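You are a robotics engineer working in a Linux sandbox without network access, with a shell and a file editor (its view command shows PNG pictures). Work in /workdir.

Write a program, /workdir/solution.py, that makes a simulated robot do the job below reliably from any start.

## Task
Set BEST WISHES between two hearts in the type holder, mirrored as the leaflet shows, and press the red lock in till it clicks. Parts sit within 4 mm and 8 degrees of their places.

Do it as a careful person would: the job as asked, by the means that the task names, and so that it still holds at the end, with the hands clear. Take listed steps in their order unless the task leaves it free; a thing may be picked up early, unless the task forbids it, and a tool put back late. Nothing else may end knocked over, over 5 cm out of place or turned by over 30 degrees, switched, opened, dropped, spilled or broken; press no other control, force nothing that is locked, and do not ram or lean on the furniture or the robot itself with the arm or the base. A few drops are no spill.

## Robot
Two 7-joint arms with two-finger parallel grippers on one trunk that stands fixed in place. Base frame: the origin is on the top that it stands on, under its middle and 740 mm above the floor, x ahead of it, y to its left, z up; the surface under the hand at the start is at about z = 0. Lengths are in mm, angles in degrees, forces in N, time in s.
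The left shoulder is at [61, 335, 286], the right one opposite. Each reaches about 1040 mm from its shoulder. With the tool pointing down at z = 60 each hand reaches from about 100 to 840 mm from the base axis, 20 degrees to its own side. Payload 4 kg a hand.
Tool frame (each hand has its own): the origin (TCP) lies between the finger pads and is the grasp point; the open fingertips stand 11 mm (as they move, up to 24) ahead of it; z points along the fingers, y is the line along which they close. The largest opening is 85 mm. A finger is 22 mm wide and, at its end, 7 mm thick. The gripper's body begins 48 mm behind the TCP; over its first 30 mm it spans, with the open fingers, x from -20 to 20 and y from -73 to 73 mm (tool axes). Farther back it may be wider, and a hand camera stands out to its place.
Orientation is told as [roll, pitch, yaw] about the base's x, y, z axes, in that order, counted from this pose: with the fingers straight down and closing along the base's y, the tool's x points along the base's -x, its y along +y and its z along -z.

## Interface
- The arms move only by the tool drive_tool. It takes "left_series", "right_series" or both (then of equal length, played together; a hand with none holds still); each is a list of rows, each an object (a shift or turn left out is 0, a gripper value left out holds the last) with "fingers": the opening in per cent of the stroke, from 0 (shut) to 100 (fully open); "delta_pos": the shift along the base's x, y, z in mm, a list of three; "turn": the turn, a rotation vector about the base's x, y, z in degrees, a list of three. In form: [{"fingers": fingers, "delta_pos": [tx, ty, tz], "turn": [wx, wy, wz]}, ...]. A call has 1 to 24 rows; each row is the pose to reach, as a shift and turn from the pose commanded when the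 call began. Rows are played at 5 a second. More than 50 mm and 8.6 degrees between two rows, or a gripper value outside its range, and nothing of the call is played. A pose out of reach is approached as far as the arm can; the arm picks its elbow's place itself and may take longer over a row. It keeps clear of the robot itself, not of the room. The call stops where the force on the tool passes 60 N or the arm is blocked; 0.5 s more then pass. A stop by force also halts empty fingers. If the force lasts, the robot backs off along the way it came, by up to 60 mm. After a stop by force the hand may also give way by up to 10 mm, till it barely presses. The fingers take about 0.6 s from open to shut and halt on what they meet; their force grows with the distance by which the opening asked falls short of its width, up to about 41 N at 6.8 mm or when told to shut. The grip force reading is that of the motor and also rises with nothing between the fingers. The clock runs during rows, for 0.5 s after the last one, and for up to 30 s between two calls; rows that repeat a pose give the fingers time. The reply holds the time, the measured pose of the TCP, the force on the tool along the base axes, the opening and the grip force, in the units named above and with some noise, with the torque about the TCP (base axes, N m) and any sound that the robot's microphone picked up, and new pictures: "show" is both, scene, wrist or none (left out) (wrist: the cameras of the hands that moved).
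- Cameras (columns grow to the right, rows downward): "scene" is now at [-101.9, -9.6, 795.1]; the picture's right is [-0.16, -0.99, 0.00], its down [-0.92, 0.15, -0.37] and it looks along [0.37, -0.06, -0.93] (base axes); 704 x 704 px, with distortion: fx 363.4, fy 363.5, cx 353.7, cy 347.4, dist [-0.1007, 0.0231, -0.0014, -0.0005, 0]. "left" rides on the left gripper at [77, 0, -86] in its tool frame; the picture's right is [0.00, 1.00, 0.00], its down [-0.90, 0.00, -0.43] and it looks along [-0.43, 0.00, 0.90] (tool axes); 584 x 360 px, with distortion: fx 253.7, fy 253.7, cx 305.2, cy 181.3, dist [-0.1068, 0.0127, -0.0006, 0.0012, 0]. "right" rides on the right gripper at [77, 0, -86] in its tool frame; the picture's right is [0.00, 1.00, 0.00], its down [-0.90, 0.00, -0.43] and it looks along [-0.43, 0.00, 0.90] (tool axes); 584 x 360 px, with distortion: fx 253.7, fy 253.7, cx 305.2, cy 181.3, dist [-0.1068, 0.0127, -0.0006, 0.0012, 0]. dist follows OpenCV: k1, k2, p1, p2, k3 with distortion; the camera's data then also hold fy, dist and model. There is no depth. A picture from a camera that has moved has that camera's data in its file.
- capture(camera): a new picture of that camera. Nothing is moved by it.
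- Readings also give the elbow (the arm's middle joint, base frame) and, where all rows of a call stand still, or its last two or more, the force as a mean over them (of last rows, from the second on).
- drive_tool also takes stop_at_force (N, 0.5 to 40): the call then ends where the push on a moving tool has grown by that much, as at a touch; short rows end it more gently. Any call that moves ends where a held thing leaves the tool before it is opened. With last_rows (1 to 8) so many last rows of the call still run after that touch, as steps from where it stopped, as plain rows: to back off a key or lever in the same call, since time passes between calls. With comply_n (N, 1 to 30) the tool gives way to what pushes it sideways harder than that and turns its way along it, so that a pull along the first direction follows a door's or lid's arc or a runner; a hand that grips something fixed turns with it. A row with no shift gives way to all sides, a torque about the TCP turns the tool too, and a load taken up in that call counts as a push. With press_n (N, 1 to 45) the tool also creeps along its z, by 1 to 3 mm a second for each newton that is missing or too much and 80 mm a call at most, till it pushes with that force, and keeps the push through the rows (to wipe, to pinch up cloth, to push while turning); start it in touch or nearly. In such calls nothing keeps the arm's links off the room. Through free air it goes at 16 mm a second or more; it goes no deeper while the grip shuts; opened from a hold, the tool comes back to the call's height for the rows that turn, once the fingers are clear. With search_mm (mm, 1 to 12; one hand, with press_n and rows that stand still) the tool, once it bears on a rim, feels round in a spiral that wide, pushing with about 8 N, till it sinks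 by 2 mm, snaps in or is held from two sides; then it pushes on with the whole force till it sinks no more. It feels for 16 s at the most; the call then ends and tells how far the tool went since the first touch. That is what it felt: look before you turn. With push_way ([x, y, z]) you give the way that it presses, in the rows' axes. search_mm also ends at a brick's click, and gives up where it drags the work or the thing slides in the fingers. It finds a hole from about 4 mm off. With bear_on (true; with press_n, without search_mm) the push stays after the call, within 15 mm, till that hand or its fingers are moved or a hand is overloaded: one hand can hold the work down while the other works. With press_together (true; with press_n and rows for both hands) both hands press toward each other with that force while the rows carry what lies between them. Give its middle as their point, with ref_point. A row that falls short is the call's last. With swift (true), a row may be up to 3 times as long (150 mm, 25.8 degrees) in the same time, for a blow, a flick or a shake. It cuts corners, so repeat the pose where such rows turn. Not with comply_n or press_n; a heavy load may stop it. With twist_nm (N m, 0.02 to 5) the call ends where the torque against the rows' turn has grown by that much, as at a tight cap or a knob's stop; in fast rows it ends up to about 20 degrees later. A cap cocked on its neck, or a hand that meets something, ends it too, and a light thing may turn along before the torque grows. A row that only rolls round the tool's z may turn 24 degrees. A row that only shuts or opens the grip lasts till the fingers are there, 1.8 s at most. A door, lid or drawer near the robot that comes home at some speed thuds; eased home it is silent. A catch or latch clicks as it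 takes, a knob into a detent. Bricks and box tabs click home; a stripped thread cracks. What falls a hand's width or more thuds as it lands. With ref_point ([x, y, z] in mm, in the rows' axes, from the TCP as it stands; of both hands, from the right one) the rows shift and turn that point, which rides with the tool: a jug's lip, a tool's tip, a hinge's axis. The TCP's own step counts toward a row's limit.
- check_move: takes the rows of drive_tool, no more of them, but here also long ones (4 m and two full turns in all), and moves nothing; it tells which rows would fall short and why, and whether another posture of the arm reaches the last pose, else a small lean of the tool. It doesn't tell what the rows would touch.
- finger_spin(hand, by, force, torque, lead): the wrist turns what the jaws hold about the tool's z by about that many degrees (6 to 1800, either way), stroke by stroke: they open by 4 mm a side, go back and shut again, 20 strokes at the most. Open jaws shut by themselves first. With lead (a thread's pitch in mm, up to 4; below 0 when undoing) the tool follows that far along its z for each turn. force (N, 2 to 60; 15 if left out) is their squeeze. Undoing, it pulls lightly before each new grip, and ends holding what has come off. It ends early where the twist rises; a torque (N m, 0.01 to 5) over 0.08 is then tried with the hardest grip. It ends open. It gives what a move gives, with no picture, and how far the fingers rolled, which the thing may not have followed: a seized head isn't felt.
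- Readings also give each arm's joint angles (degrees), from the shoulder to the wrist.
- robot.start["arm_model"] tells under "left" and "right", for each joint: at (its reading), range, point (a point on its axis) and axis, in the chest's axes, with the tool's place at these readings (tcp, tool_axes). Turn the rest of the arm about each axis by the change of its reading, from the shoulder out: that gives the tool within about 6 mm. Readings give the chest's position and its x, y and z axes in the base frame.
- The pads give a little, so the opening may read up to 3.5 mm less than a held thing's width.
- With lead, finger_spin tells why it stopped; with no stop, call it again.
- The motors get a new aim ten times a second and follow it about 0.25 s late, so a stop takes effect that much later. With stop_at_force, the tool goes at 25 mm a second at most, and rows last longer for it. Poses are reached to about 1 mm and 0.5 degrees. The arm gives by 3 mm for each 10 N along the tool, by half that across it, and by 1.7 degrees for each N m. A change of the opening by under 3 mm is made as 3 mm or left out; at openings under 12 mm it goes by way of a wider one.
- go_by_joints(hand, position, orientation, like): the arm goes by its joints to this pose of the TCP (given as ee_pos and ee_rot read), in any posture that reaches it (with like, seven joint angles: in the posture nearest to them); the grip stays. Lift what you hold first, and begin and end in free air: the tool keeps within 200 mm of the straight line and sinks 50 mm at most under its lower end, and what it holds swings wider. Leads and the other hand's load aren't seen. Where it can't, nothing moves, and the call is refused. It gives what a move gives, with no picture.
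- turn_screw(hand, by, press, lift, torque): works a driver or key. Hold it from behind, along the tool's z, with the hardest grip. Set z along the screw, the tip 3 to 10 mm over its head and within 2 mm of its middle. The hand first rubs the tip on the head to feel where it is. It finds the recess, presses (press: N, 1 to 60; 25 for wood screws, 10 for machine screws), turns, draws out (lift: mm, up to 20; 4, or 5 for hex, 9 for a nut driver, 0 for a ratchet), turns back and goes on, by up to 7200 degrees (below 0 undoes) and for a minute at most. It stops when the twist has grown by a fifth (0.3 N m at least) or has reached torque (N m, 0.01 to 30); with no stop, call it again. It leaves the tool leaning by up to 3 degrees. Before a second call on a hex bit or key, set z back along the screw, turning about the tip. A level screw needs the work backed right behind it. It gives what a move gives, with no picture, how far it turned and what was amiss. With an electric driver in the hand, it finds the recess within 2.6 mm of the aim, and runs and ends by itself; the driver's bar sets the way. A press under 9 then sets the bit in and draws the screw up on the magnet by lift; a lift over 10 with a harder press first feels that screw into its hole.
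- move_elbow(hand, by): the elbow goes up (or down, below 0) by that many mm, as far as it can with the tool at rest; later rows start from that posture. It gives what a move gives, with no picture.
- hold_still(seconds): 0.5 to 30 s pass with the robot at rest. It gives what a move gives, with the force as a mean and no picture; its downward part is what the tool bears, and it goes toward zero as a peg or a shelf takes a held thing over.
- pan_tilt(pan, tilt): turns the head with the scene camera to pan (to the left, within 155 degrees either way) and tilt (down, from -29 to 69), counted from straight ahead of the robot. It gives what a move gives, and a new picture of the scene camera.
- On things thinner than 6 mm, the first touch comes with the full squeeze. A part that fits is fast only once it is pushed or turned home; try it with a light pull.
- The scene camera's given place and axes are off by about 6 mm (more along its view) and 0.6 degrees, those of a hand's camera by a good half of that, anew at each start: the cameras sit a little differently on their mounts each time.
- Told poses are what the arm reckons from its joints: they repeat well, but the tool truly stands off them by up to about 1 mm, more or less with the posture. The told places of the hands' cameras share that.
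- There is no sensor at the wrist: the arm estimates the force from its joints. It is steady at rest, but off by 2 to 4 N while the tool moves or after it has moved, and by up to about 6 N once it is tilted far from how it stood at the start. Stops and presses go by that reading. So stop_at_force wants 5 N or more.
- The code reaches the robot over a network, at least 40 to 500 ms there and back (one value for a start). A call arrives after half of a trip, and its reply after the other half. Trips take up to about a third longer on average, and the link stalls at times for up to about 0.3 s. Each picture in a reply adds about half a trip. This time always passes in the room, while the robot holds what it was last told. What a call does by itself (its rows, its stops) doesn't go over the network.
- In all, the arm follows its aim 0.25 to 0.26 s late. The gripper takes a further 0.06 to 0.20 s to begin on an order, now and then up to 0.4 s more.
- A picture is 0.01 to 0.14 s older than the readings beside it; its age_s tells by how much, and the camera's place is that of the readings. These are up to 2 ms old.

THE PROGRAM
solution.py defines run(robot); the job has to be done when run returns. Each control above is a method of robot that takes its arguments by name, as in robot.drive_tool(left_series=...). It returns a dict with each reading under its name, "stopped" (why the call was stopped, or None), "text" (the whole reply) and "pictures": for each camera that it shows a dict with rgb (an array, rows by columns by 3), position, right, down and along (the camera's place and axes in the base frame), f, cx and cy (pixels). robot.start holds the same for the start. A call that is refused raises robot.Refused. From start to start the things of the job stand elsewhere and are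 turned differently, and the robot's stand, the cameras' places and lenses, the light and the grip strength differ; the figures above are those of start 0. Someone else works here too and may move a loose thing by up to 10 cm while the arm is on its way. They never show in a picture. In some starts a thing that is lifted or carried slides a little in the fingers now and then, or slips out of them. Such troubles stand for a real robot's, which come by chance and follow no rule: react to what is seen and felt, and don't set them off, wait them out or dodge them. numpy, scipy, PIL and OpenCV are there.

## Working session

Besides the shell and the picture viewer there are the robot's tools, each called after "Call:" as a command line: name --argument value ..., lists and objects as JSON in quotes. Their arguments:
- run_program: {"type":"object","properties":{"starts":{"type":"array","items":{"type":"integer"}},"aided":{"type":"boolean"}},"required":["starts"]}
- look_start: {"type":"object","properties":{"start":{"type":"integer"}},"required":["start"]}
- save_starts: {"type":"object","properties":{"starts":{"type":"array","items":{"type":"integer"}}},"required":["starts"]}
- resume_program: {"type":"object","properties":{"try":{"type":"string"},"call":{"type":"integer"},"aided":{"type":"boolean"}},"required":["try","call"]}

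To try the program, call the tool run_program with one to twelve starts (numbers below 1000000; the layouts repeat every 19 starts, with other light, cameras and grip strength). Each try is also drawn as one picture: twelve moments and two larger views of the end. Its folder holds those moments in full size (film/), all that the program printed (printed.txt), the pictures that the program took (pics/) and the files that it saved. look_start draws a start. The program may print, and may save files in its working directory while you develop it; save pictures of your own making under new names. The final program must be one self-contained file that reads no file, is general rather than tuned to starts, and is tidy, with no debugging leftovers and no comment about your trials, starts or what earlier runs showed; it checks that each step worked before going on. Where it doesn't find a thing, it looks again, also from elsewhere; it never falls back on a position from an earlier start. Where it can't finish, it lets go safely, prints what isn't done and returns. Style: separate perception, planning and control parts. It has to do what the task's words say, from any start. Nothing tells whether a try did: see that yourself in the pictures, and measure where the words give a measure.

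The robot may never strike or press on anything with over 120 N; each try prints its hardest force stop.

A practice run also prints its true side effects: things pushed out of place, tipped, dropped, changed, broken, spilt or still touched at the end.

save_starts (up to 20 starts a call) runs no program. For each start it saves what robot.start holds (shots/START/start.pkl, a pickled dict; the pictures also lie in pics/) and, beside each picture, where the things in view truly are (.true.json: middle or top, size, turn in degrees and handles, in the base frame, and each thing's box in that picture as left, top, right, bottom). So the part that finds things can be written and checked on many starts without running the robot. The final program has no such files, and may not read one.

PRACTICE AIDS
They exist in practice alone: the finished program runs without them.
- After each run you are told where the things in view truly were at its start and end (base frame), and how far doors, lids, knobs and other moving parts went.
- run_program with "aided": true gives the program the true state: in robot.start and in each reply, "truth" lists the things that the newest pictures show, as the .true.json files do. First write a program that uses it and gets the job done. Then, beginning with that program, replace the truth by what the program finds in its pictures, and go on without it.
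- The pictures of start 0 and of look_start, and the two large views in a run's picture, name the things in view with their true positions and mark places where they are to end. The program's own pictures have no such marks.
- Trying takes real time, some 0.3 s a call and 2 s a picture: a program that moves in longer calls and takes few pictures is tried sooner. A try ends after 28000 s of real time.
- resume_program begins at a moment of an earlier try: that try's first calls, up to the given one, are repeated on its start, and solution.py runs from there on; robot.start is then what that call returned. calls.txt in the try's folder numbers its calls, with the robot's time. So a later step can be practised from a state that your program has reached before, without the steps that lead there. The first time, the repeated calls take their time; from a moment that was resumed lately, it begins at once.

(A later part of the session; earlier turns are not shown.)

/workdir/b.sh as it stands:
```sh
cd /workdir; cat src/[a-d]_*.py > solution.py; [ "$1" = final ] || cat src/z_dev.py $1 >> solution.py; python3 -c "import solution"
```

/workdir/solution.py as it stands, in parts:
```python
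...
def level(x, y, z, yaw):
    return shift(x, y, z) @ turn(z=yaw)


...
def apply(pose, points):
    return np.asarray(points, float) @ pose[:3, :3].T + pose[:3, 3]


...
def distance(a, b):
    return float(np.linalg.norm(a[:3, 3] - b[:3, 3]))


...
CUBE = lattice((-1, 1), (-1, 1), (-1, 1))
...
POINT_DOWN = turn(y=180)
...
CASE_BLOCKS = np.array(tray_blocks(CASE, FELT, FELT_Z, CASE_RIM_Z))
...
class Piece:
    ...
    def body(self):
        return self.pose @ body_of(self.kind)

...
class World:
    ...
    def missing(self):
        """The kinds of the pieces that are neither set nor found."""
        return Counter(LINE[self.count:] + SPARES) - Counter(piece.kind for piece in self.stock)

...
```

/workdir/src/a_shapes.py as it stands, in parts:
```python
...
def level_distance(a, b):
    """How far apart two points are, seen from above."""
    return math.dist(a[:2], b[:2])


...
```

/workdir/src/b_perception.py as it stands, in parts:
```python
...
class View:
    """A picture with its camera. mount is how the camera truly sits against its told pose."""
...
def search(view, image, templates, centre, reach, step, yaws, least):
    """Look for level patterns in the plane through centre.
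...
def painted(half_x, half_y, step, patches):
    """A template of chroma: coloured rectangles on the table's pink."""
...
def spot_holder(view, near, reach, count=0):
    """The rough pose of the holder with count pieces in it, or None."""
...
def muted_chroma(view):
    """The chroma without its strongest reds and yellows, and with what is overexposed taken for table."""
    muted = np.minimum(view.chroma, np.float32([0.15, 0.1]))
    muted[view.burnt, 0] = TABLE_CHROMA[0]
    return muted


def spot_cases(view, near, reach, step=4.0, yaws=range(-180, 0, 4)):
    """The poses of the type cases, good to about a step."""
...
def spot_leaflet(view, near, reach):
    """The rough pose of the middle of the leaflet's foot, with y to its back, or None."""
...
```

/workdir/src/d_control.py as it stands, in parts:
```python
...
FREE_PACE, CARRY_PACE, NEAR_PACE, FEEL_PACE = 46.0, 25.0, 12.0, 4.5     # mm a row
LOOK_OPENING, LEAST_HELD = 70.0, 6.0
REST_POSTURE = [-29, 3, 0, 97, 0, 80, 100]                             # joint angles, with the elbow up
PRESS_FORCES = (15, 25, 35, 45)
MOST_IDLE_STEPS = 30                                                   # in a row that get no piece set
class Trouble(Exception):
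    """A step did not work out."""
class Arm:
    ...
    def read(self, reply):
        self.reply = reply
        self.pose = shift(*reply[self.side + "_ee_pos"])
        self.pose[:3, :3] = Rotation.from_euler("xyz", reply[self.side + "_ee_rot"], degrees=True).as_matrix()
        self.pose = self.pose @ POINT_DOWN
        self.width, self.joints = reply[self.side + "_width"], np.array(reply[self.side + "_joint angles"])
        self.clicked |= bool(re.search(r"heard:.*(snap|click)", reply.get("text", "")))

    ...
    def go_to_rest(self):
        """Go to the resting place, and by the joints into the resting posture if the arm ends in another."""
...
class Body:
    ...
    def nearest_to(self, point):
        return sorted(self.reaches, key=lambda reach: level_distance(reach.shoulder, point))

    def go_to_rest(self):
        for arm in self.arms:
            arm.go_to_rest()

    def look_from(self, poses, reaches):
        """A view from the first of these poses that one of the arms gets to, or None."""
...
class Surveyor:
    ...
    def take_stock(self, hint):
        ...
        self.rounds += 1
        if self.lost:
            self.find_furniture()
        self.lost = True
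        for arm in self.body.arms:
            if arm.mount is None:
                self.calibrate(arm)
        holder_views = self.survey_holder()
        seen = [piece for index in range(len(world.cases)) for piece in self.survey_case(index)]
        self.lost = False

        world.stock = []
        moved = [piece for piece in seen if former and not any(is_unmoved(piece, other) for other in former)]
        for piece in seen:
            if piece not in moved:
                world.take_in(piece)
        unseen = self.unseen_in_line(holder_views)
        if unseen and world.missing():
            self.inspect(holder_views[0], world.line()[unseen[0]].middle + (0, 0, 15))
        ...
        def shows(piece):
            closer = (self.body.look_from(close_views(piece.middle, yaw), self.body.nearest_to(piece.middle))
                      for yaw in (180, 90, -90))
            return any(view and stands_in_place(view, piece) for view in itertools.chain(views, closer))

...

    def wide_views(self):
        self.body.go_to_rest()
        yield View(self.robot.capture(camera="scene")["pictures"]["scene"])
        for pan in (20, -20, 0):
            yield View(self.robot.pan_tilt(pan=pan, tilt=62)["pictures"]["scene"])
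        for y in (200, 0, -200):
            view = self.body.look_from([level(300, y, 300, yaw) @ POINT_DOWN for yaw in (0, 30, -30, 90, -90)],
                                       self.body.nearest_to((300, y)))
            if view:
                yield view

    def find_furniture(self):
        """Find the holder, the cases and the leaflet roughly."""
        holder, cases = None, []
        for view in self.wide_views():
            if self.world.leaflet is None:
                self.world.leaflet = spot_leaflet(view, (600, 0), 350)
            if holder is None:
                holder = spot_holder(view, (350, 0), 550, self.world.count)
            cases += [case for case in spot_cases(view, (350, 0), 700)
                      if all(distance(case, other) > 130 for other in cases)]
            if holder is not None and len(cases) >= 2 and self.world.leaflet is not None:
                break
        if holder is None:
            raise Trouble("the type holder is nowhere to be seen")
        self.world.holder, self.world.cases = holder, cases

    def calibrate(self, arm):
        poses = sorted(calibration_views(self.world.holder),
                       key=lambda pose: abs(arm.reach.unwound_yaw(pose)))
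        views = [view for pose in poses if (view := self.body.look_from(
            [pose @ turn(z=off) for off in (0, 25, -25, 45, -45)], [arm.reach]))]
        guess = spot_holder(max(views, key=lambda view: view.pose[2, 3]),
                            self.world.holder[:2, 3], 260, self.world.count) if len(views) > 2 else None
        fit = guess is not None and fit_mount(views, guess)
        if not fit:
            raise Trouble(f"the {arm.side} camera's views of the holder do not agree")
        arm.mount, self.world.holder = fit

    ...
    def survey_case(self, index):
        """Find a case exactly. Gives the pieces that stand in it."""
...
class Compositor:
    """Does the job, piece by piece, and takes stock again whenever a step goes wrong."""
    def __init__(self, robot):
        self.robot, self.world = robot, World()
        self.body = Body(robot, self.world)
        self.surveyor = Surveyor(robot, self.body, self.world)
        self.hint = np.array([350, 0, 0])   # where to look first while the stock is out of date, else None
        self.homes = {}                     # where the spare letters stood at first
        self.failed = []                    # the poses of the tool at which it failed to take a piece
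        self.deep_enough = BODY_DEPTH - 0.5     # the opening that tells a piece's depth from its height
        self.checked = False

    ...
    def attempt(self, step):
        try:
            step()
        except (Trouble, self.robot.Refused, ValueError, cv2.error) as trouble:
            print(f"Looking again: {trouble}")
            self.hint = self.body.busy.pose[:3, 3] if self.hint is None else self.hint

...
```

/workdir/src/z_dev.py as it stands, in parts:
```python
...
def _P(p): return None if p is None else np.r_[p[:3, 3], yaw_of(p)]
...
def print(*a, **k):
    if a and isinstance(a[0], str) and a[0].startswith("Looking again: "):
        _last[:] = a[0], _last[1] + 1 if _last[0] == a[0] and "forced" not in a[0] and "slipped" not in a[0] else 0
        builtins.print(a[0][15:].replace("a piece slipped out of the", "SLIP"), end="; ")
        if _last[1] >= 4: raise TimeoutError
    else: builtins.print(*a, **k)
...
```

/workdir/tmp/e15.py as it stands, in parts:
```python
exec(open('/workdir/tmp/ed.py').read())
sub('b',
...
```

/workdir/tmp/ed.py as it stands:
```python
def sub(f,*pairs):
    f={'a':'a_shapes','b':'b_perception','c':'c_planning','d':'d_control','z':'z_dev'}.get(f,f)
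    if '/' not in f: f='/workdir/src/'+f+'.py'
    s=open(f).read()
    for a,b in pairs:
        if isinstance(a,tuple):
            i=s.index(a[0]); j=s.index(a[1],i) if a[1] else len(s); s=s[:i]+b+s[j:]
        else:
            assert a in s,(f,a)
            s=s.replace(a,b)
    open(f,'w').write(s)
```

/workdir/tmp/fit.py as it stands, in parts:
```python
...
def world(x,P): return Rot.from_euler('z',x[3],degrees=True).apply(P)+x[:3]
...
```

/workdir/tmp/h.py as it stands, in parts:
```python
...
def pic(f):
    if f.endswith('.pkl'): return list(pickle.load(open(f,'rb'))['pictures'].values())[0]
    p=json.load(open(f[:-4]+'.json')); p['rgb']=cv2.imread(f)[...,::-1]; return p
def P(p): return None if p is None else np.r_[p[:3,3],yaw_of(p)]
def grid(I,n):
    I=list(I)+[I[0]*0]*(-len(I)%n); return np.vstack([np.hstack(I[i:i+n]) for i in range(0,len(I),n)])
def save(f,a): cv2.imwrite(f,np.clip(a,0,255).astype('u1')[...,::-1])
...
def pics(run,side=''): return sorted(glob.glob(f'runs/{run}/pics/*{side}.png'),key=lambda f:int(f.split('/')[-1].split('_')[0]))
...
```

Call:
run_program --starts '[29,30,31,32,33,34,35,36,37,38,39,40]'

```text
start 29: the program ran to its end; ended at 733 s after 332 calls; force stops 0; side effects: none; picture: runs/025_start29/film.png
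truly, at the start (base frame, mm): type holder middle [376.0, -19.0, 11.0], turned 146.0 degrees; heart type middle [395.0, -253.0, 18.0], turned -57.0 degrees; letter b type middle [358.0, 286.0, 18.0], turned -77.0 degrees; letter e type middle [448.0, -343.0, 18.0], turned -60.0 degrees; letter s type middle [373.0, 236.0, 18.0], turned -68.0 degrees; letter t type middle [422.0, -298.0, 18.0], turned -62.0 degrees; word space middle [343.0, 335.0, 16.0], turned -70.0 degrees; letter w type middle [445.0, 203.0, 18.0], turned -77.0 degrees; letter i type middle [422.0, -418.0, 18.0], turned -60.0 degrees; letter s type middle [400.0, 353.0, 18.0], turned -68.0 degrees; letter h type middle [370.0, -328.0, 18.0], turned -62.0 degrees; letter e type middle [430.0, 253.0, 18.0], turned -70.0 degrees; letter s type middle [344.0, -283.0, 18.0], turned -64.0 degrees; heart type middle [387.0, 186.0, 18.0], turned -73.0 degrees; spring lock middle [474.0, -387.0, 22.0], turned -60.0 degrees; letter a type middle [415.0, 303.0, 18.0], turned -68.0 degrees
truly, at the end (base frame, mm): type holder middle [375.0, -19.0, 11.0], turned 146.0 degrees; heart type middle [456.0, -28.0, 24.0], turned 146.0 degrees; letter b type middle [330.0, 56.0, 24.0], turned 146.0 degrees; letter e type middle [433.0, -12.0, 24.0], turned 146.0 degrees; letter s type middle [409.0, 4.0, 24.0], turned 146.0 degrees; letter t type middle [363.0, 35.0, 24.0], turned 146.0 degrees; word space middle [374.0, 27.0, 22.0], turned 146.0 degrees; letter w type middle [387.0, 18.0, 24.0], turned 146.0 degrees; letter i type middle [400.0, 10.0, 24.0], turned 146.0 degrees; letter s type middle [352.0, 42.0, 24.0], turned 146.0 degrees; letter h type middle [421.0, -4.0, 24.0], turned 146.0 degrees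; letter e type middle [341.0, 49.0, 24.0], turned 146.0 degrees; letter s type middle [443.0, -19.0, 24.0], turned 146.0 degrees; heart type middle [317.0, 66.0, 24.0], turned 146.0 degrees; spring lock middle [475.0, -40.0, 28.0], turned 146.0 degrees; letter o type middle [396.0, -373.0, 18.0], turned -62.0 degrees
The line is set and the lock has clicked.

start 30: the program ran to its end; ended at 1318 s after 615 calls; force stops 0; side effects: none; picture: runs/025_start30/film.png
truly, at the start (base frame, mm): type holder middle [335.0, -62.0, 11.0], turned 22.0 degrees; heart type middle [363.0, -256.0, 18.0], turned -69.0 degrees; letter b type middle [190.0, 217.0, 18.0], turned -99.0 degrees; letter e type middle [395.0, -355.0, 18.0], turned -72.0 degrees; letter s type middle [186.0, 166.0, 18.0], turned -90.0 degrees; letter t type middle [379.0, -306.0, 18.0], turned -74.0 degrees; word space middle [195.0, 269.0, 16.0], turned -92.0 degrees; letter w type middle [240.0, 108.0, 18.0], turned -99.0 degrees; letter i type middle [353.0, -423.0, 18.0], turned -72.0 degrees; letter s type middle [255.0, 263.0, 18.0], turned -90.0 degrees; letter h type middle [322.0, -324.0, 18.0], turned -74.0 degrees; letter e type middle [245.0, 160.0, 18.0], turned -92.0 degrees; letter s type middle [306.0, -274.0, 18.0], turned -76.0 degrees; heart type middle [181.0, 114.0, 18.0], turned -95.0 degrees; spring lock middle [411.0, -405.0, 22.0], turned -72.0 degrees; type case middle [358.0, -340.0, 6.0], turned -72.0 degrees
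truly, at the end (base frame, mm): type holder middle [335.0, -61.0, 11.0], turned 22.0 degrees; heart type middle [281.0, -123.0, 24.0], turned 22.0 degrees; letter b type middle [423.0, -68.0, 24.0], turned 22.0 degrees; letter e type middle [308.0, -113.0, 24.0], turned 21.0 degrees; letter s type middle [297.0, -117.0, 24.0], turned 21.0 degrees; letter t type middle [386.0, -82.0, 24.0], turned 22.0 degrees; word space middle [374.0, -87.0, 22.0], turned 21.0 degrees; letter w type middle [359.0, -93.0, 24.0], turned 21.0 degrees; letter i type middle [345.0, -98.0, 24.0], turned 21.0 degrees; letter s type middle [335.0, -102.0, 24.0], turned 21.0 degrees; letter h type middle [321.0, -107.0, 24.0], turned 21.0 degrees; letter e type middle [411.0, -72.0, 24.0], turned 22.0 degrees; letter s type middle [399.0, -77.0, 24.0], turned 22.0 degrees; heart type middle [438.0, -61.0, 24.0], turned 22.0 degrees; spring lock middle [261.0, -131.0, 28.0], turned 22.0 degrees; letter o type middle [338.0, -374.0, 18.0], turned -74.0 degrees
Looking again: a piece slipped out of the left hand
Looking again: a piece slipped out of the right hand
The line is set and the lock has clicked.

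start 31: the program ran to its end; ended at 607 s after 324 calls; force stops 0; side effects: none; picture: runs/025_start31/film.png
truly, at the start (base frame, mm): type holder middle [348.0, -63.0, 11.0], turned 178.0 degrees; heart type middle [334.0, -259.0, 18.0], turned -73.0 degrees; letter b type middle [277.0, 229.0, 18.0], turned -60.0 degrees; letter e type middle [360.0, -360.0, 18.0], turned -76.0 degrees; letter s type middle [306.0, 186.0, 18.0], turned -51.0 degrees; letter t type middle [347.0, -310.0, 18.0], turned -78.0 degrees; word space middle [249.0, 272.0, 16.0], turned -53.0 degrees; letter w type middle [385.0, 176.0, 18.0], turned -60.0 degrees; letter i type middle [315.0, -425.0, 18.0], turned -76.0 degrees; letter s type middle [298.0, 306.0, 18.0], turned -51.0 degrees; letter h type middle [289.0, -325.0, 18.0], turned -78.0 degrees; letter e type middle [356.0, 219.0, 18.0], turned -53.0 degrees; letter s type middle [276.0, -274.0, 18.0], turned -80.0 degrees; heart type middle [335.0, 143.0, 18.0], turned -56.0 degrees; spring lock middle [373.0, -410.0, 22.0], turned -76.0 degrees; leaflet middle [657.0, -102.0, 133.0], turned -88.0 degrees
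truly, at the end (base frame, mm): type holder middle [348.0, -64.0, 11.0], turned 178.0 degrees; heart type middle [421.0, -29.0, 24.0], turned 178.0 degrees; letter b type middle [270.0, -22.0, 24.0], turned 178.0 degrees; letter e type middle [393.0, -27.0, 24.0], turned 178.0 degrees; letter s type middle [364.0, -26.0, 24.0], turned 178.0 degrees; letter t type middle [310.0, -24.0, 24.0], turned 178.0 degrees; word space middle [323.0, -24.0, 22.0], turned 178.0 degrees; letter w type middle [338.0, -25.0, 24.0], turned 178.0 degrees; letter i type middle [353.0, -26.0, 24.0], turned 178.0 degrees; letter s type middle [296.0, -23.0, 24.0], turned 178.0 degrees; letter h type middle [379.0, -26.0, 24.0], turned 178.0 degrees; letter e type middle [283.0, -23.0, 24.0], turned 178.0 degrees; letter s type middle [405.0, -27.0, 24.0], turned 178.0 degrees; heart type middle [254.0, -22.0, 24.0], turned 178.0 degrees; spring lock middle [444.0, -29.0, 28.0], turned 178.0 degrees; letter o type middle [302.0, -375.0, 18.0], turned -78.0 degrees
The line is set and the lock has clicked.

start 32: the program ran to its end; ended at 131 s after 64 calls; force stops 0; side effects: none; picture: runs/025_start32/film.png
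truly, at the start (base frame, mm): type holder middle [300.0, -52.0, 11.0], turned -94.0 degrees; heart type middle [398.0, -282.0, 18.0], turned -66.0 degrees; letter b type middle [243.0, 247.0, 18.0], turned -97.0 degrees; letter e type middle [436.0, -379.0, 18.0], turned -69.0 degrees; letter s type middle [240.0, 195.0, 18.0], turned -88.0 degrees; letter t type middle [417.0, -331.0, 18.0], turned -71.0 degrees; word space middle [246.0, 298.0, 16.0], turned -90.0 degrees; letter w type middle [298.0, 140.0, 18.0], turned -97.0 degrees; letter i type middle [399.0, -449.0, 18.0], turned -69.0 degrees; letter s type middle [306.0, 295.0, 18.0], turned -88.0 degrees; letter h type middle [361.0, -352.0, 18.0], turned -71.0 degrees; letter e type middle [300.0, 192.0, 18.0], turned -90.0 degrees; letter s type middle [342.0, -304.0, 18.0], turned -73.0 degrees; heart type middle [238.0, 143.0, 18.0], turned -93.0 degrees; spring lock middle [455.0, -427.0, 22.0], turned -69.0 degrees; leaflet middle [586.0, 32.0, 133.0], turned -82.0 degrees
truly, at the end (base frame, mm): type holder middle [300.0, -52.0, 11.0], turned -94.0 degrees; heart type middle [398.0, -282.0, 18.0], turned -66.0 degrees; letter b type middle [243.0, 247.0, 18.0], turned -97.0 degrees; letter e type middle [436.0, -379.0, 18.0], turned -69.0 degrees; letter s type middle [240.0, 195.0, 18.0], turned -88.0 degrees; letter t type middle [417.0, -331.0, 18.0], turned -71.0 degrees; word space middle [246.0, 298.0, 16.0], turned -90.0 degrees; letter w type middle [298.0, 140.0, 18.0], turned -97.0 degrees; letter i type middle [399.0, -449.0, 18.0], turned -69.0 degrees; letter s type middle [306.0, 295.0, 18.0], turned -88.0 degrees; letter h type middle [361.0, -352.0, 18.0], turned -71.0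 degrees; letter e type middle [300.0, 192.0, 18.0], turned -90.0 degrees; letter s type middle [342.0, -304.0, 18.0], turned -73.0 degrees; heart type middle [238.0, 143.0, 18.0], turned -93.0 degrees; spring lock middle [455.0, -427.0, 22.0], turned -69.0 degrees; letter o type middle [380.0, -401.0, 18.0], turned -71.0 degrees
Looking again: no such method
Looking again: no such method
Looking again: no such method
Looking again: no such method
Looking again: no such method
Looking again: no such method
Looking again: no such method
Looking again: no such method
Looking again: no such method
Looking again: no such method
Looking again: no such method
Looking again: no such method
Looking again: no such method
Looking again: no such method
Looking again: no such method
Looking again: no such method
Looking again: no such method
Looking again: no such method
Looking again: no such method
Looking again: no such method
Looking again: no such method
Looking again: no such method
Looking again: no such method
Looking again: no such method
Looking again: no such method
Looking again: no such method
Looking again: no such method
Looking again: no such method
Looking again: no such method
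Looking again: no such method
Not done: setting heart, B, E, S, T, word space, W, I, S, H, E, S, heart, lock; pressing the lock home; checking the finished line.

start 33: the program ran to its end; ended at 730 s after 377 calls; force stops 0; side effects: none; picture: runs/025_start33/film.png
truly, at the start (base frame, mm): type holder middle [336.0, -85.0, 11.0], turned 154.0 degrees; heart type middle [243.0, -293.0, 18.0], turned -50.0 degrees; letter b type middle [299.0, 261.0, 18.0], turned -100.0 degrees; letter e type middle [305.0, -376.0, 18.0], turned -53.0 degrees; letter s type middle [293.0, 209.0, 18.0], turned -91.0 degrees; letter t type middle [274.0, -335.0, 18.0], turned -55.0 degrees; word space middle [305.0, 312.0, 16.0], turned -93.0 degrees; letter w type middle [348.0, 151.0, 18.0], turned -100.0 degrees; letter i type middle [288.0, -454.0, 18.0], turned -53.0 degrees; letter s type middle [364.0, 306.0, 18.0], turned -91.0 degrees; letter h type middle [226.0, -370.0, 18.0], turned -55.0 degrees; letter e type middle [353.0, 203.0, 18.0], turned -93.0 degrees; letter s type middle [195.0, -329.0, 18.0], turned -57.0 degrees; heart type middle [288.0, 157.0, 18.0], turned -96.0 degrees; spring lock middle [336.0, -418.0, 22.0], turned -53.0 degrees; letter a type middle [359.0, 254.0, 18.0], turned -91.0 degrees
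truly, at the end (base frame, mm): type holder middle [331.0, -144.0, 11.0], turned 154.0 degrees; heart type middle [413.0, -141.0, 24.0], turned 155.0 degrees; letter b type middle [276.0, -75.0, 24.0], turned 154.0 degrees; letter e type middle [387.0, -128.0, 24.0], turned 154.0 degrees; letter s type middle [361.0, -116.0, 24.0], turned 154.0 degrees; letter t type middle [312.0, -92.0, 24.0], turned 154.0 degrees; word space middle [324.0, -98.0, 22.0], turned 154.0 degrees; letter w type middle [338.0, -105.0, 24.0], turned 154.0 degrees; letter i type middle [352.0, -111.0, 24.0], turned 154.0 degrees; letter s type middle [299.0, -86.0, 24.0], turned 154.0 degrees; letter h type middle [375.0, -122.0, 24.0], turned 154.0 degrees; letter e type middle [288.0, -81.0, 24.0], turned 154.0 degrees; letter s type middle [398.0, -134.0, 24.0], turned 154.0 degrees; heart type middle [261.0, -68.0, 24.0], turned 154.0 degrees; spring lock middle [433.0, -150.0, 28.0], turned 155.0 degrees; letter o type middle [257.0, -412.0, 18.0], turned -55.0 degrees
The line is set and the lock has clicked.

start 34: the program ran to its end; ended at 1092 s after 494 calls; force stops 0; side effects: none; picture: runs/025_start34/film.png
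truly, at the start (base frame, mm): type holder middle [368.0, 30.0, 11.0], turned -106.0 degrees; heart type middle [385.0, -168.0, 18.0], turned -82.0 degrees; letter b type middle [286.0, 358.0, 18.0], turned -90.0 degrees; letter e type middle [395.0, -272.0, 18.0], turned -85.0 degrees; letter s type middle [290.0, 306.0, 18.0], turned -81.0 degrees; letter t type middle [390.0, -220.0, 18.0], turned -87.0 degrees; word space middle [283.0, 410.0, 16.0], turned -83.0 degrees; letter w type middle [353.0, 258.0, 18.0], turned -90.0 degrees; letter i type middle [339.0, -329.0, 18.0], turned -85.0 degrees; letter s type middle [343.0, 414.0, 18.0], turned -81.0 degrees; letter h type middle [330.0, -225.0, 18.0], turned -87.0 degrees; letter e type middle [350.0, 310.0, 18.0], turned -83.0 degrees; letter s type middle [326.0, -173.0, 18.0], turned -89.0 degrees; heart type middle [294.0, 254.0, 18.0], turned -86.0 degrees; spring lock middle [399.0, -323.0, 22.0], turned -85.0 degrees; leaflet middle [656.0, -49.0, 133.0], turned -95.0 degrees
truly, at the end (base frame, mm): type holder middle [275.0, 18.0, 11.0], turned -106.0 degrees; heart type middle [260.0, 98.0, 24.0], turned -106.0 degrees; letter b type middle [217.0, -48.0, 24.0], turned -106.0 degrees; letter e type middle [251.0, 70.0, 24.0], turned -106.0 degrees; letter s type middle [244.0, 43.0, 24.0], turned -106.0 degrees; letter t type middle [228.0, -10.0, 24.0], turned -106.0 degrees; word space middle [231.0, 3.0, 22.0], turned -106.0 degrees; letter w type middle [236.0, 18.0, 24.0], turned -106.0 degrees; letter i type middle [240.0, 32.0, 24.0], turned -106.0 degrees; letter s type middle [224.0, -23.0, 24.0], turned -106.0 degrees; letter h type middle [248.0, 57.0, 24.0], turned -106.0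 degrees; letter e type middle [220.0, -35.0, 24.0], turned -106.0 degrees; letter s type middle [255.0, 82.0, 24.0], turned -106.0 degrees; heart type middle [212.0, -63.0, 24.0], turned -106.0 degrees; spring lock middle [266.0, 119.0, 28.0], turned -106.0 degrees; letter a type middle [346.0, 362.0, 18.0], turned -81.0 degrees
Looking again: the left camera's views of the holder do not agree
Looking again: a piece slipped out of the left hand
Looking again: a piece slipped out of the right hand
The line is set and the lock has clicked.

start 35: the program ran to its end; ended at 712 s after 371 calls; force stops 0; side effects: none; picture: runs/025_start35/film.png
truly, at the start (base frame, mm): type holder middle [275.0, 43.0, 11.0], turned -88.0 degrees; heart type middle [404.0, -200.0, 18.0], turned -88.0 degrees; letter b type middle [325.0, 352.0, 18.0], turned -65.0 degrees; letter e type middle [402.0, -304.0, 18.0], turned -91.0 degrees; letter s type middle [351.0, 306.0, 18.0], turned -56.0 degrees; letter t type middle [403.0, -252.0, 18.0], turned -93.0 degrees; word space middle [300.0, 397.0, 16.0], turned -58.0 degrees; letter w type middle [428.0, 290.0, 18.0], turned -65.0 degrees; letter i type middle [341.0, -355.0, 18.0], turned -91.0 degrees; letter s type middle [353.0, 426.0, 18.0], turned -56.0 degrees; letter h type middle [343.0, -251.0, 18.0], turned -93.0 degrees; letter e type middle [403.0, 335.0, 18.0], turned -58.0 degrees; letter s type middle [344.0, -199.0, 18.0], turned -95.0 degrees; heart type middle [376.0, 261.0, 18.0], turned -61.0 degrees; spring lock middle [401.0, -356.0, 22.0], turned -91.0 degrees; leaflet middle [606.0, -90.0, 133.0], turned -84.0 degrees
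truly, at the end (base frame, mm): type holder middle [275.0, 43.0, 11.0], turned -88.0 degrees; heart type middle [235.0, 114.0, 24.0], turned -88.0 degrees; letter b type middle [239.0, -38.0, 24.0], turned -88.0 degrees; letter e type middle [236.0, 85.0, 24.0], turned -88.0 degrees; letter s type middle [239.0, -12.0, 24.0], turned -88.0 degrees; letter t type middle [238.0, 2.0, 24.0], turned -88.0 degrees; word space middle [238.0, 15.0, 22.0], turned -88.0 degrees; letter w type middle [237.0, 31.0, 24.0], turned -88.0 degrees; letter i type middle [237.0, 46.0, 24.0], turned -88.0 degrees; letter s type middle [235.0, 98.0, 24.0], turned -88.0 degrees; letter h type middle [236.0, 71.0, 24.0], turned -88.0 degrees; letter e type middle [239.0, -25.0, 24.0], turned -88.0 degrees; letter s type middle [237.0, 57.0, 24.0], turned -88.0 degrees; heart type middle [240.0, -54.0, 24.0], turned -88.0 degrees; spring lock middle [234.0, 136.0, 28.0], turned -89.0 degrees; letter a type middle [378.0, 381.0, 18.0], turned -56.0 degrees
Looking again: the S is not where it was
The line is set and the lock has clicked.

start 36: the program ran to its end; ended at 910 s after 423 calls; force stops 0; side effects: none; picture: runs/025_start36/film.png
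truly, at the start (base frame, mm): type holder middle [279.0, 83.0, 11.0], turned 9.0 degrees; heart type middle [326.0, -83.0, 18.0], turned -58.0 degrees; letter b type middle [251.0, 362.0, 18.0], turned -97.0 degrees; letter e type middle [376.0, -174.0, 18.0], turned -61.0 degrees; letter s type middle [248.0, 310.0, 18.0], turned -88.0 degrees; letter t type middle [351.0, -129.0, 18.0], turned -63.0 degrees; word space middle [254.0, 413.0, 16.0], turned -90.0 degrees; letter w type middle [305.0, 254.0, 18.0], turned -97.0 degrees; letter i type middle [348.0, -249.0, 18.0], turned -61.0 degrees; letter s type middle [313.0, 410.0, 18.0], turned -88.0 degrees; letter h type middle [298.0, -157.0, 18.0], turned -63.0 degrees; letter e type middle [308.0, 306.0, 18.0], turned -90.0 degrees; letter s type middle [273.0, -112.0, 18.0], turned -65.0 degrees; heart type middle [245.0, 258.0, 18.0], turned -93.0 degrees; spring lock middle [401.0, -220.0, 22.0], turned -61.0 degrees; leaflet middle [586.0, 0.0, 133.0], turned -88.0 degrees
truly, at the end (base frame, mm): type holder middle [279.0, 83.0, 11.0], turned 9.0 degrees; heart type middle [212.0, 35.0, 24.0], turned 9.0 degrees; letter b type middle [363.0, 57.0, 24.0], turned 9.0 degrees; letter e type middle [241.0, 39.0, 24.0], turned 9.0 degrees; letter s type middle [269.0, 43.0, 24.0], turned 9.0 degrees; letter t type middle [324.0, 51.0, 24.0], turned 9.0 degrees; word space middle [311.0, 49.0, 22.0], turned 9.0 degrees; letter w type middle [295.0, 47.0, 24.0], turned 9.0 degrees; letter i type middle [280.0, 45.0, 24.0], turned 9.0 degrees; letter s type middle [338.0, 53.0, 24.0], turned 9.0 degrees; letter h type middle [255.0, 41.0, 24.0], turned 9.0 degrees; letter e type middle [350.0, 56.0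, 24.0], turned 9.0 degrees; letter s type middle [228.0, 37.0, 24.0], turned 9.0 degrees; heart type middle [379.0, 60.0, 24.0], turned 9.0 degrees; spring lock middle [191.0, 31.0, 28.0], turned 9.0 degrees; letter a type middle [311.0, 358.0, 18.0], turned -88.0 degrees
The line is set and the lock has clicked.

start 37: the program ran to its end; ended at 926 s after 492 calls; force stops 0; side effects: none; picture: runs/025_start37/film.png
truly, at the start (base frame, mm): type holder middle [279.0, -26.0, 11.0], turned -82.0 degrees; heart type middle [255.0, -250.0, 18.0], turned -59.0 degrees; letter b type middle [391.0, 296.0, 18.0], turned -104.0 degrees; letter e type middle [304.0, -342.0, 18.0], turned -62.0 degrees; letter s type middle [382.0, 244.0, 18.0], turned -95.0 degrees; letter t type middle [279.0, -296.0, 18.0], turned -64.0 degrees; word space middle [400.0, 347.0, 16.0], turned -97.0 degrees; letter w type middle [432.0, 183.0, 18.0], turned -104.0 degrees; letter i type middle [275.0, -416.0, 18.0], turned -62.0 degrees; letter s type middle [459.0, 337.0, 18.0], turned -95.0 degrees; letter h type middle [226.0, -324.0, 18.0], turned -64.0 degrees; letter e type middle [441.0, 234.0, 18.0], turned -97.0 degrees; letter s type middle [202.0, -279.0, 18.0], turned -66.0 degrees; heart type middle [373.0, 193.0, 18.0], turned -100.0 degrees; spring lock middle [328.0, -388.0, 22.0], turned -62.0 degrees; leaflet middle [548.0, -110.0, 133.0], turned -94.0 degrees
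truly, at the end (base frame, mm): type holder middle [279.0, -26.0, 11.0], turned -82.0 degrees; heart type middle [231.0, 40.0, 24.0], turned -82.0 degrees; letter b type middle [252.0, -110.0, 24.0], turned -82.0 degrees; letter e type middle [236.0, 12.0, 24.0], turned -82.0 degrees; letter s type middle [239.0, -16.0, 24.0], turned -82.0 degrees; letter t type middle [247.0, -71.0, 24.0], turned -82.0 degrees; word space middle [245.0, -58.0, 22.0], turned -82.0 degrees; letter w type middle [242.0, -42.0, 24.0], turned -82.0 degrees; letter i type middle [241.0, -27.0, 24.0], turned -82.0 degrees; letter s type middle [248.0, -85.0, 24.0], turned -82.0 degrees; letter h type middle [237.0, -2.0, 24.0], turned -82.0 degrees; letter e type middle [250.0, -97.0, 24.0], turned -82.0 degrees; letter s type middle [233.0, 24.0, 24.0], turned -82.0 degrees; heart type middle [254.0, -126.0, 24.0], turned -82.0 degrees; spring lock middle [228.0, 63.0, 28.0], turned -82.0 degrees; letter o type middle [251.0, -370.0, 18.0], turned -64.0 degrees
Looking again: a piece slipped out of the left hand
The line is set and the lock has clicked.

start 38: the program ran to its end; ended at 674 s after 354 calls; force stops 0; side effects: none; picture: runs/025_start38/film.png
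truly, at the start (base frame, mm): type holder middle [409.0, -50.0, 11.0], turned -90.0 degrees; heart type middle [417.0, -284.0, 18.0], turned -115.0 degrees; letter b type middle [200.0, 265.0, 18.0], turned -110.0 degrees; letter e type middle [368.0, -376.0, 18.0], turned -118.0 degrees; letter s type middle [186.0, 214.0, 18.0], turned -101.0 degrees; letter t type middle [393.0, -330.0, 18.0], turned -120.0 degrees; word space middle [214.0, 315.0, 16.0], turned -103.0 degrees; letter w type middle [230.0, 148.0, 18.0], turned -110.0 degrees; letter i type middle [291.0, -394.0, 18.0], turned -118.0 degrees; letter s type middle [272.0, 298.0, 18.0], turned -101.0 degrees; letter h type middle [340.0, -302.0, 18.0], turned -120.0 degrees; letter e type middle [244.0, 198.0, 18.0], turned -103.0 degrees; letter s type middle [364.0, -256.0, 18.0], turned -122.0 degrees; heart type middle [172.0, 164.0, 18.0], turned -106.0 degrees; spring lock middle [344.0, -422.0, 22.0], turned -118.0 degrees; type case middle [354.0, -339.0, 6.0], turned -118.0 degrees
truly, at the end (base frame, mm): type holder middle [409.0, -50.0, 11.0], turned -90.0 degrees; heart type middle [371.0, 22.0, 24.0], turned -90.0 degrees; letter b type middle [372.0, -130.0, 24.0], turned -90.0 degrees; letter e type middle [371.0, -7.0, 24.0], turned -90.0 degrees; letter s type middle [371.0, -35.0, 24.0], turned -90.0 degrees; letter t type middle [372.0, -90.0, 24.0], turned -90.0 degrees; word space middle [371.0, -77.0, 22.0], turned -90.0 degrees; letter w type middle [372.0, -61.0, 24.0], turned -90.0 degrees; letter i type middle [371.0, -46.0, 24.0], turned -90.0 degrees; letter s type middle [372.0, -104.0, 24.0], turned -90.0 degrees; letter h type middle [371.0, -21.0, 24.0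], turned -90.0 degrees; letter e type middle [371.0, -117.0, 24.0], turned -90.0 degrees; letter s type middle [371.0, 6.0, 24.0], turned -90.0 degrees; heart type middle [372.0, -146.0, 24.0], turned -90.0 degrees; spring lock middle [371.0, 44.0, 28.0], turned -90.0 degrees; letter o type middle [315.0, -348.0, 18.0], turned -120.0 degrees
The line is set and the lock has clicked.

start 39: the program ran to its end; ended at 670 s after 303 calls; force stops 0; side effects: none; picture: runs/025_start39/film.png
truly, at the start (base frame, mm): type holder middle [412.0, -74.0, 11.0], turned -99.0 degrees; heart type middle [403.0, -318.0, 18.0], turned -94.0 degrees; letter b type middle [210.0, 236.0, 18.0], turned -98.0 degrees; letter e type middle [391.0, -421.0, 18.0], turned -97.0 degrees; letter s type middle [207.0, 184.0, 18.0], turned -89.0 degrees; letter t type middle [397.0, -369.0, 18.0], turned -99.0 degrees; word space middle [214.0, 288.0, 16.0], turned -91.0 degrees; letter w type middle [263.0, 128.0, 18.0], turned -98.0 degrees; letter i type middle [325.0, -466.0, 18.0], turned -97.0 degrees; letter s type middle [274.0, 284.0, 18.0], turned -89.0 degrees; letter h type middle [337.0, -362.0, 18.0], turned -99.0 degrees; letter e type middle [267.0, 180.0, 18.0], turned -91.0 degrees; letter s type middle [343.0, -311.0, 18.0], turned -101.0 degrees; heart type middle [203.0, 133.0, 18.0], turned -94.0 degrees; spring lock middle [384.0, -473.0, 22.0], turned -97.0 degrees; leaflet middle [645.0, 14.0, 133.0], turned -91.0 degrees
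truly, at the end (base frame, mm): type holder middle [412.0, -74.0, 11.0], turned -99.0 degrees; heart type middle [386.0, 3.0, 24.0], turned -99.0 degrees; letter b type middle [362.0, -147.0, 24.0], turned -99.0 degrees; letter e type middle [381.0, -25.0, 24.0], turned -99.0 degrees; letter s type middle [377.0, -54.0, 24.0], turned -99.0 degrees; letter t type middle [368.0, -108.0, 24.0], turned -99.0 degrees; word space middle [370.0, -95.0, 22.0], turned -99.0 degrees; letter w type middle [373.0, -79.0, 24.0], turned -99.0 degrees; letter i type middle [375.0, -64.0, 24.0], turned -99.0 degrees; letter s type middle [366.0, -122.0, 24.0], turned -99.0 degrees; letter h type middle [379.0, -39.0, 24.0], turned -99.0 degrees; letter e type middle [364.0, -134.0, 24.0], turned -99.0 degrees; letter s type middle [383.0, -13.0, 24.0], turned -99.0 degrees; heart type middle [360.0, -163.0, 24.0], turned -99.0 degrees; spring lock middle [389.0, 25.0, 28.0], turned -99.0 degrees; letter o type middle [331.0, -414.0, 18.0], turned -99.0 degrees
The line is set and the lock has clicked.

start 40: the program ran to its end; ended at 648 s after 307 calls; force stops 0; side effects: none; picture: runs/025_start40/film.png
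truly, at the start (base frame, mm): type holder middle [277.0, 31.0, 11.0], turned -123.0 degrees; heart type middle [319.0, -199.0, 18.0], turned -87.0 degrees; letter b type middle [368.0, 354.0, 18.0], turned -87.0 degrees; letter e type middle [320.0, -303.0, 18.0], turned -90.0 degrees; letter s type middle [374.0, 302.0, 18.0], turned -78.0 degrees; letter t type middle [320.0, -251.0, 18.0], turned -92.0 degrees; word space middle [361.0, 406.0, 16.0], turned -80.0 degrees; letter w type middle [439.0, 258.0, 18.0], turned -87.0 degrees; letter i type middle [260.0, -356.0, 18.0], turned -90.0 degrees; letter s type middle [421.0, 413.0, 18.0], turned -78.0 degrees; letter h type middle [260.0, -252.0, 18.0], turned -92.0 degrees; letter e type middle [433.0, 309.0, 18.0], turned -80.0 degrees; letter s type middle [259.0, -200.0, 18.0], turned -94.0 degrees; heart type middle [380.0, 251.0, 18.0], turned -83.0 degrees; spring lock middle [320.0, -355.0, 22.0], turned -90.0 degrees; letter a type middle [427.0, 361.0, 18.0], turned -78.0 degrees
truly, at the end (base frame, mm): type holder middle [277.0, 31.0, 11.0], turned -123.0 degrees; heart type middle [285.0, 112.0, 24.0], turned -123.0 degrees; letter b type middle [203.0, -15.0, 24.0], turned -123.0 degrees; letter e type middle [269.0, 88.0, 24.0], turned -123.0 degrees; letter s type middle [216.0, 6.0, 24.0], turned -123.0 degrees; letter t type middle [224.0, 18.0, 24.0], turned -123.0 degrees; word space middle [231.0, 29.0, 22.0], turned -123.0 degrees; letter w type middle [240.0, 42.0, 24.0], turned -123.0 degrees; letter i type middle [248.0, 55.0, 24.0], turned -123.0 degrees; letter s type middle [253.0, 64.0, 24.0], turned -123.0 degrees; letter h type middle [261.0, 77.0, 24.0], turned -123.0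 degrees; letter e type middle [210.0, -4.0, 24.0], turned -123.0 degrees; letter s type middle [276.0, 99.0, 24.0], turned -123.0 degrees; heart type middle [193.0, -29.0, 24.0], turned -123.0 degrees; spring lock middle [296.0, 131.0, 28.0], turned -123.0 degrees; letter a type middle [427.0, 361.0, 18.0], turned -78.0 degrees
The line is set and the lock has clicked.
```

```bash
cd /workdir && cut -c1-160 runs/025_start32/calls.txt | head -14; ls runs/025_start32/pics | sed -n 7,12p; grep -l pan_tilt runs/*/calls.txt | head; cat > tmp/f6.py <<'EOF'
from h import *
f=[f for f in pics('025_start32','scene') if not f.split('/')[-1].startswith('000')][0]
v=View(pic(f)); print(f,P(spot_holder(v,(350,0),550)),[P(c) for c in spot_cases(v,(350,0),700)],P(spot_leaflet(v,(600,0),350)))
half=280; template = painted(half, 45, 4, [((-210,210,0,100), (0.04, 0.06))])
for im in (v.chroma,muted_chroma(v)):
    print([(round(s,2),P(p)) for s,_,p in search(v, im, {"l": template}, (600,0,0), 630, 4, range(-130,-49,2), 0.4) if level_distance(p[:3,3],(600,0))<350][:2])
save('tmp/a.png',v.rgb)
EOF
python3 tmp/f6.py
```

```text
1 1.2 s drive_tool
2 4.1 s go_by_joints
3 5.8 s drive_tool
4 10.2 s go_by_joints
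5 10.2 s capture
6 15.6 s capture
7 19.6 s capture
8 23.8 s capture
9 27.9 s capture
10 32.1 s capture
11 36.4 s capture
12 40.7 s capture
13 44.9 s capture
14 49.1 s capture
006_scene.json
006_scene.png
007_scene.json
007_scene.png
008_scene.json
008_scene.png
runs/010_start0/calls.txt
runs/010_start10/calls.txt
runs/010_start16/calls.txt
runs/024_start1002/calls.txt
runs/024_start1018/calls.txt
runs/024_start1021/calls.txt
runs/024_start1027/calls.txt
runs/024_start1038/calls.txt
runs/025_start32/pics/006_scene.png [ 228.35 -123.8     0.    -93.  ] [array([ 364.83, -421.11,    0.  ,  -68.  ])] [451.7  -34.27   0.   -80.  ]
[(0.88, array([451.7 , -34.27,   0.  , -80.  ])), (0.88, array([450.59, -29.08,   0.  , -82.  ]))]
[(0.88, array([451.7 , -34.27,   0.  , -80.  ])), (0.88, array([450.59, -29.08,   0.  , -82.  ]))]
```

View /workdir/tmp/a.png

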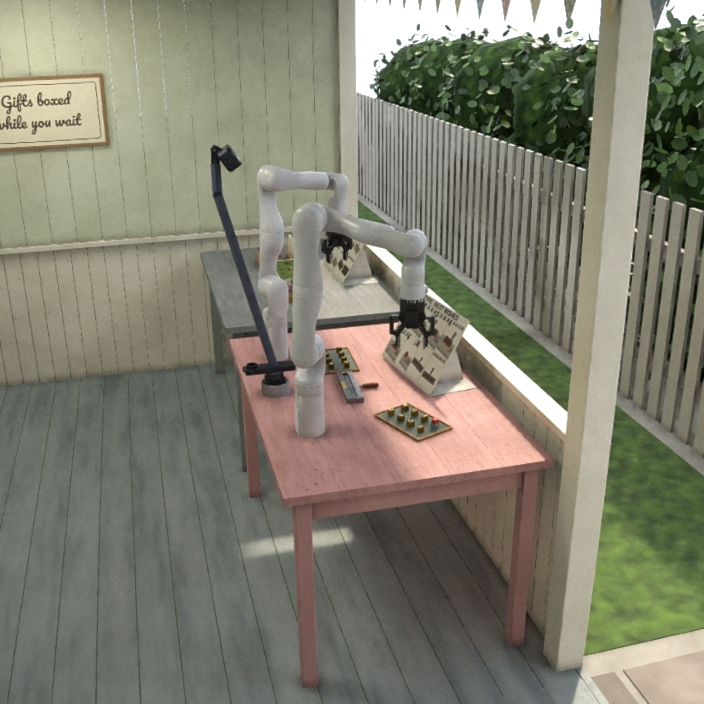

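```bash
cd /workdir && cat > tmp/f7.py <<'EOF'
from h import *
o={}
for f in glob.glob('shots/*/pics/000_scene.json')+glob.glob('runs/*/pics/000_scene.json'):
    s=int(re.findall(r'\d+',f.split('/')[1])[-1]); p=json.load(open(f)); o[s]=(np.round(p['position']),np.array(p['along']),round(p['f']))
A=np.array([v[0] for v in o.values()]); m=np.median(A,0); print(len(o),m)
far={s:v for s,v in o.items() if np.linalg.norm(v[0]-m)>150}; print(far)
B=np.array([np.r_[v[0],v[1],v[2]] for s,v in o.items() if s not in far]); print(B.min(0),B.max(0))
H=[]
for f in glob.glob('shots/*/pics/000_left.json')+glob.glob('runs/025*/pics/000_left.json'):
    p=json.load(open(f)); H.append([p['f'],p['cx'],p['cy']])
print(np.min(H,0),np.max(H,0))
I=[]
template = painted(280, 45, 4, [((-210,210,0,100), (0.04, 0.06))])
for r in('024_start1021','024_start1018'):
  fs=[f for f in pics(r) if 'scene' not in f and not f.split('/')[-1].startswith('000')][:3]
  for f in fs:
    v=View(pic(f)); I.append(v.rgb)
    print(f,[(round(s,2),P(p)) for s,_,p in search(v, v.chroma, {"l": template}, (600,0,0), 630, 4, range(-130,-49,2), 0.4) if level_distance(p[:3,3],(600,0))<350][:1])
save('tmp/a.png',cv2.resize(grid(I,3),None,fx=.75,fy=.75,interpolation=cv2.INTER_AREA))
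EOF
python3 tmp/f7.py
```

```text
81 [-94.  -4. 801.]
{32: (array([ -413., -2792.,  1287.]), array([ 0.22,  0.9 , -0.38]), 857)}
[-103.    -19.    792.      0.35   -0.15   -0.93  302.  ] [-80.    15.   818.     0.64   0.1   -0.76 419.  ]
[253.7 305.2 181.3] [253.7 305.2 181.3]
runs/024_start1021/pics/013_left.png [(0.79, array([548.08, -53.29,   0.  , -98.  ]))]
runs/024_start1021/pics/017_left.png [(0.65, array([557.7 ,  56.73,   0.  , -96.  ]))]
runs/024_start1021/pics/024_right.png [(0.82, array([545.23, -44.81,   0.  , -98.  ]))]
runs/024_start1018/pics/013_left.png [(0.76, array([ 514.14, -138.35,    0.  ,  -94.  ]))]
runs/024_start1018/pics/017_left.png [(0.76, array([ 517.01, -154.59,    0.  ,  -94.  ]))]
runs/024_start1018/pics/020_left.png [(0.78, array([ 441.63,  277.51,    0.  , -116.  ]))]
```

View /workdir/tmp/a.png

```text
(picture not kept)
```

```bash
cd /workdir && cat > tmp/e16.py <<'EOF'
exec(open('/workdir/tmp/ed.py').read())
sub('d',
(('    def wide_views(self):','    def calibrate('),'''    def wide_views(self):
        """Views of much of the table, from the hands held high. In every other round the scene
        camera's comes first, if that camera is near enough to place things well."""
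        if self.rounds % 2:
            self.body.go_to_rest()
            with suppress(self.robot.Refused):
                scene = View(self.robot.capture(camera="scene")["pictures"]["scene"])
                if level_distance(scene.pose[:3, 3], WORK_MIDDLE) < scene.pose[2, 3] < 1200:
                    yield scene
        for x, y in ((410, 0), (320, 200), (430, 130), (430, -180), (330, -280), (300, -60)):
            view = self.body.look_from([level(x, y, 400, yaw) @ POINT_DOWN for yaw in (0, 30, -30, 90, -90)],
                                       self.body.nearest_to((x, y)))
            if view:
                yield view

    def find_furniture(self):
        """Find the holder, the cases and the leaflet roughly."""
        holder, cases, leaflet = None, [], None
        for view in self.wide_views():
            if leaflet is None:
                leaflet = spot_leaflet(view, (600, 0), 350)
            if holder is None:
                holder = spot_holder(view, WORK_MIDDLE, 550, self.world.count)
            cases += [case for case in spot_cases(view, WORK_MIDDLE, 700)
                      if view.shows(apply(case @ CASE_BLOCKS[0], CUBE)).mean() > 0.7
                      and all(distance(case, other) > 130 for other in cases)]
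            if holder is not None and len(cases) >= 2 and leaflet is not None:
                break
        if holder is None:
            raise Trouble("the type holder is nowhere to be seen")
        self.world.holder, self.world.cases = holder, cases
        if leaflet is not None:
            self.world.leaflet = leaflet

'''),
('self.hint = np.array([350, 0, 0])   #','self.hint = (*WORK_MIDDLE, 0)       #'),
('''LOOK_OPENING, LEAST_HELD = 70.0, 6.0
''','''LOOK_OPENING, LEAST_HELD = 70.0, 6.0
WORK_MIDDLE = (350, 0)                                                 # of the area that the arms reach
'''),
('''        seen = [piece for index in range(len(world.cases)) for piece in self.survey_case(index)]
        self.lost = False
''','''        seen = [piece for index in range(len(world.cases)) for piece in self.survey_case(index)]
        self.lost = len(world.cases) < 2
'''))
EOF
grep -c "def wide_views" src/d_control.py; grep -q WORK_MIDDLE src/d_control.py || python3 tmp/e16.py
cat > tmp/x_hand.py <<'EOF'

# ---- dev: all wide views from the hands, then stop after the first stock
def _work(j):
    s = j.surveyor; s.rounds = 2
    for v in s.wide_views():
        l, h = spot_leaflet(v, (600, 0), 350), spot_holder(v, WORK_MIDDLE, 550)
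        print("L", None if l is None else _P(l)[[0, 1, 3]].round().astype(int).tolist(), "H", h is not None, "C",
              [_P(c)[:2].round().astype(int).tolist() for c in spot_cases(v, WORK_MIDDLE, 700) if v.shows(apply(c @ CASE_BLOCKS[0], CUBE)).mean() > 0.7], end=" | ")
    s.rounds = 1
    j.attempt(j.take_stock); print("missing", dict(j.world.missing()))
Compositor.work = _work
Compositor.finish = lambda j: None
EOF
sh b.sh tmp/x_hand.py; grep -n 'robot.start\[' solution.py
```

```text
1
1243:        chest = np.array(robot.start["chest position"])
1244:        self.reach = Reach(side, chest + (*robot.start["arm_model"][side]["point"][0][:2], 0))
```

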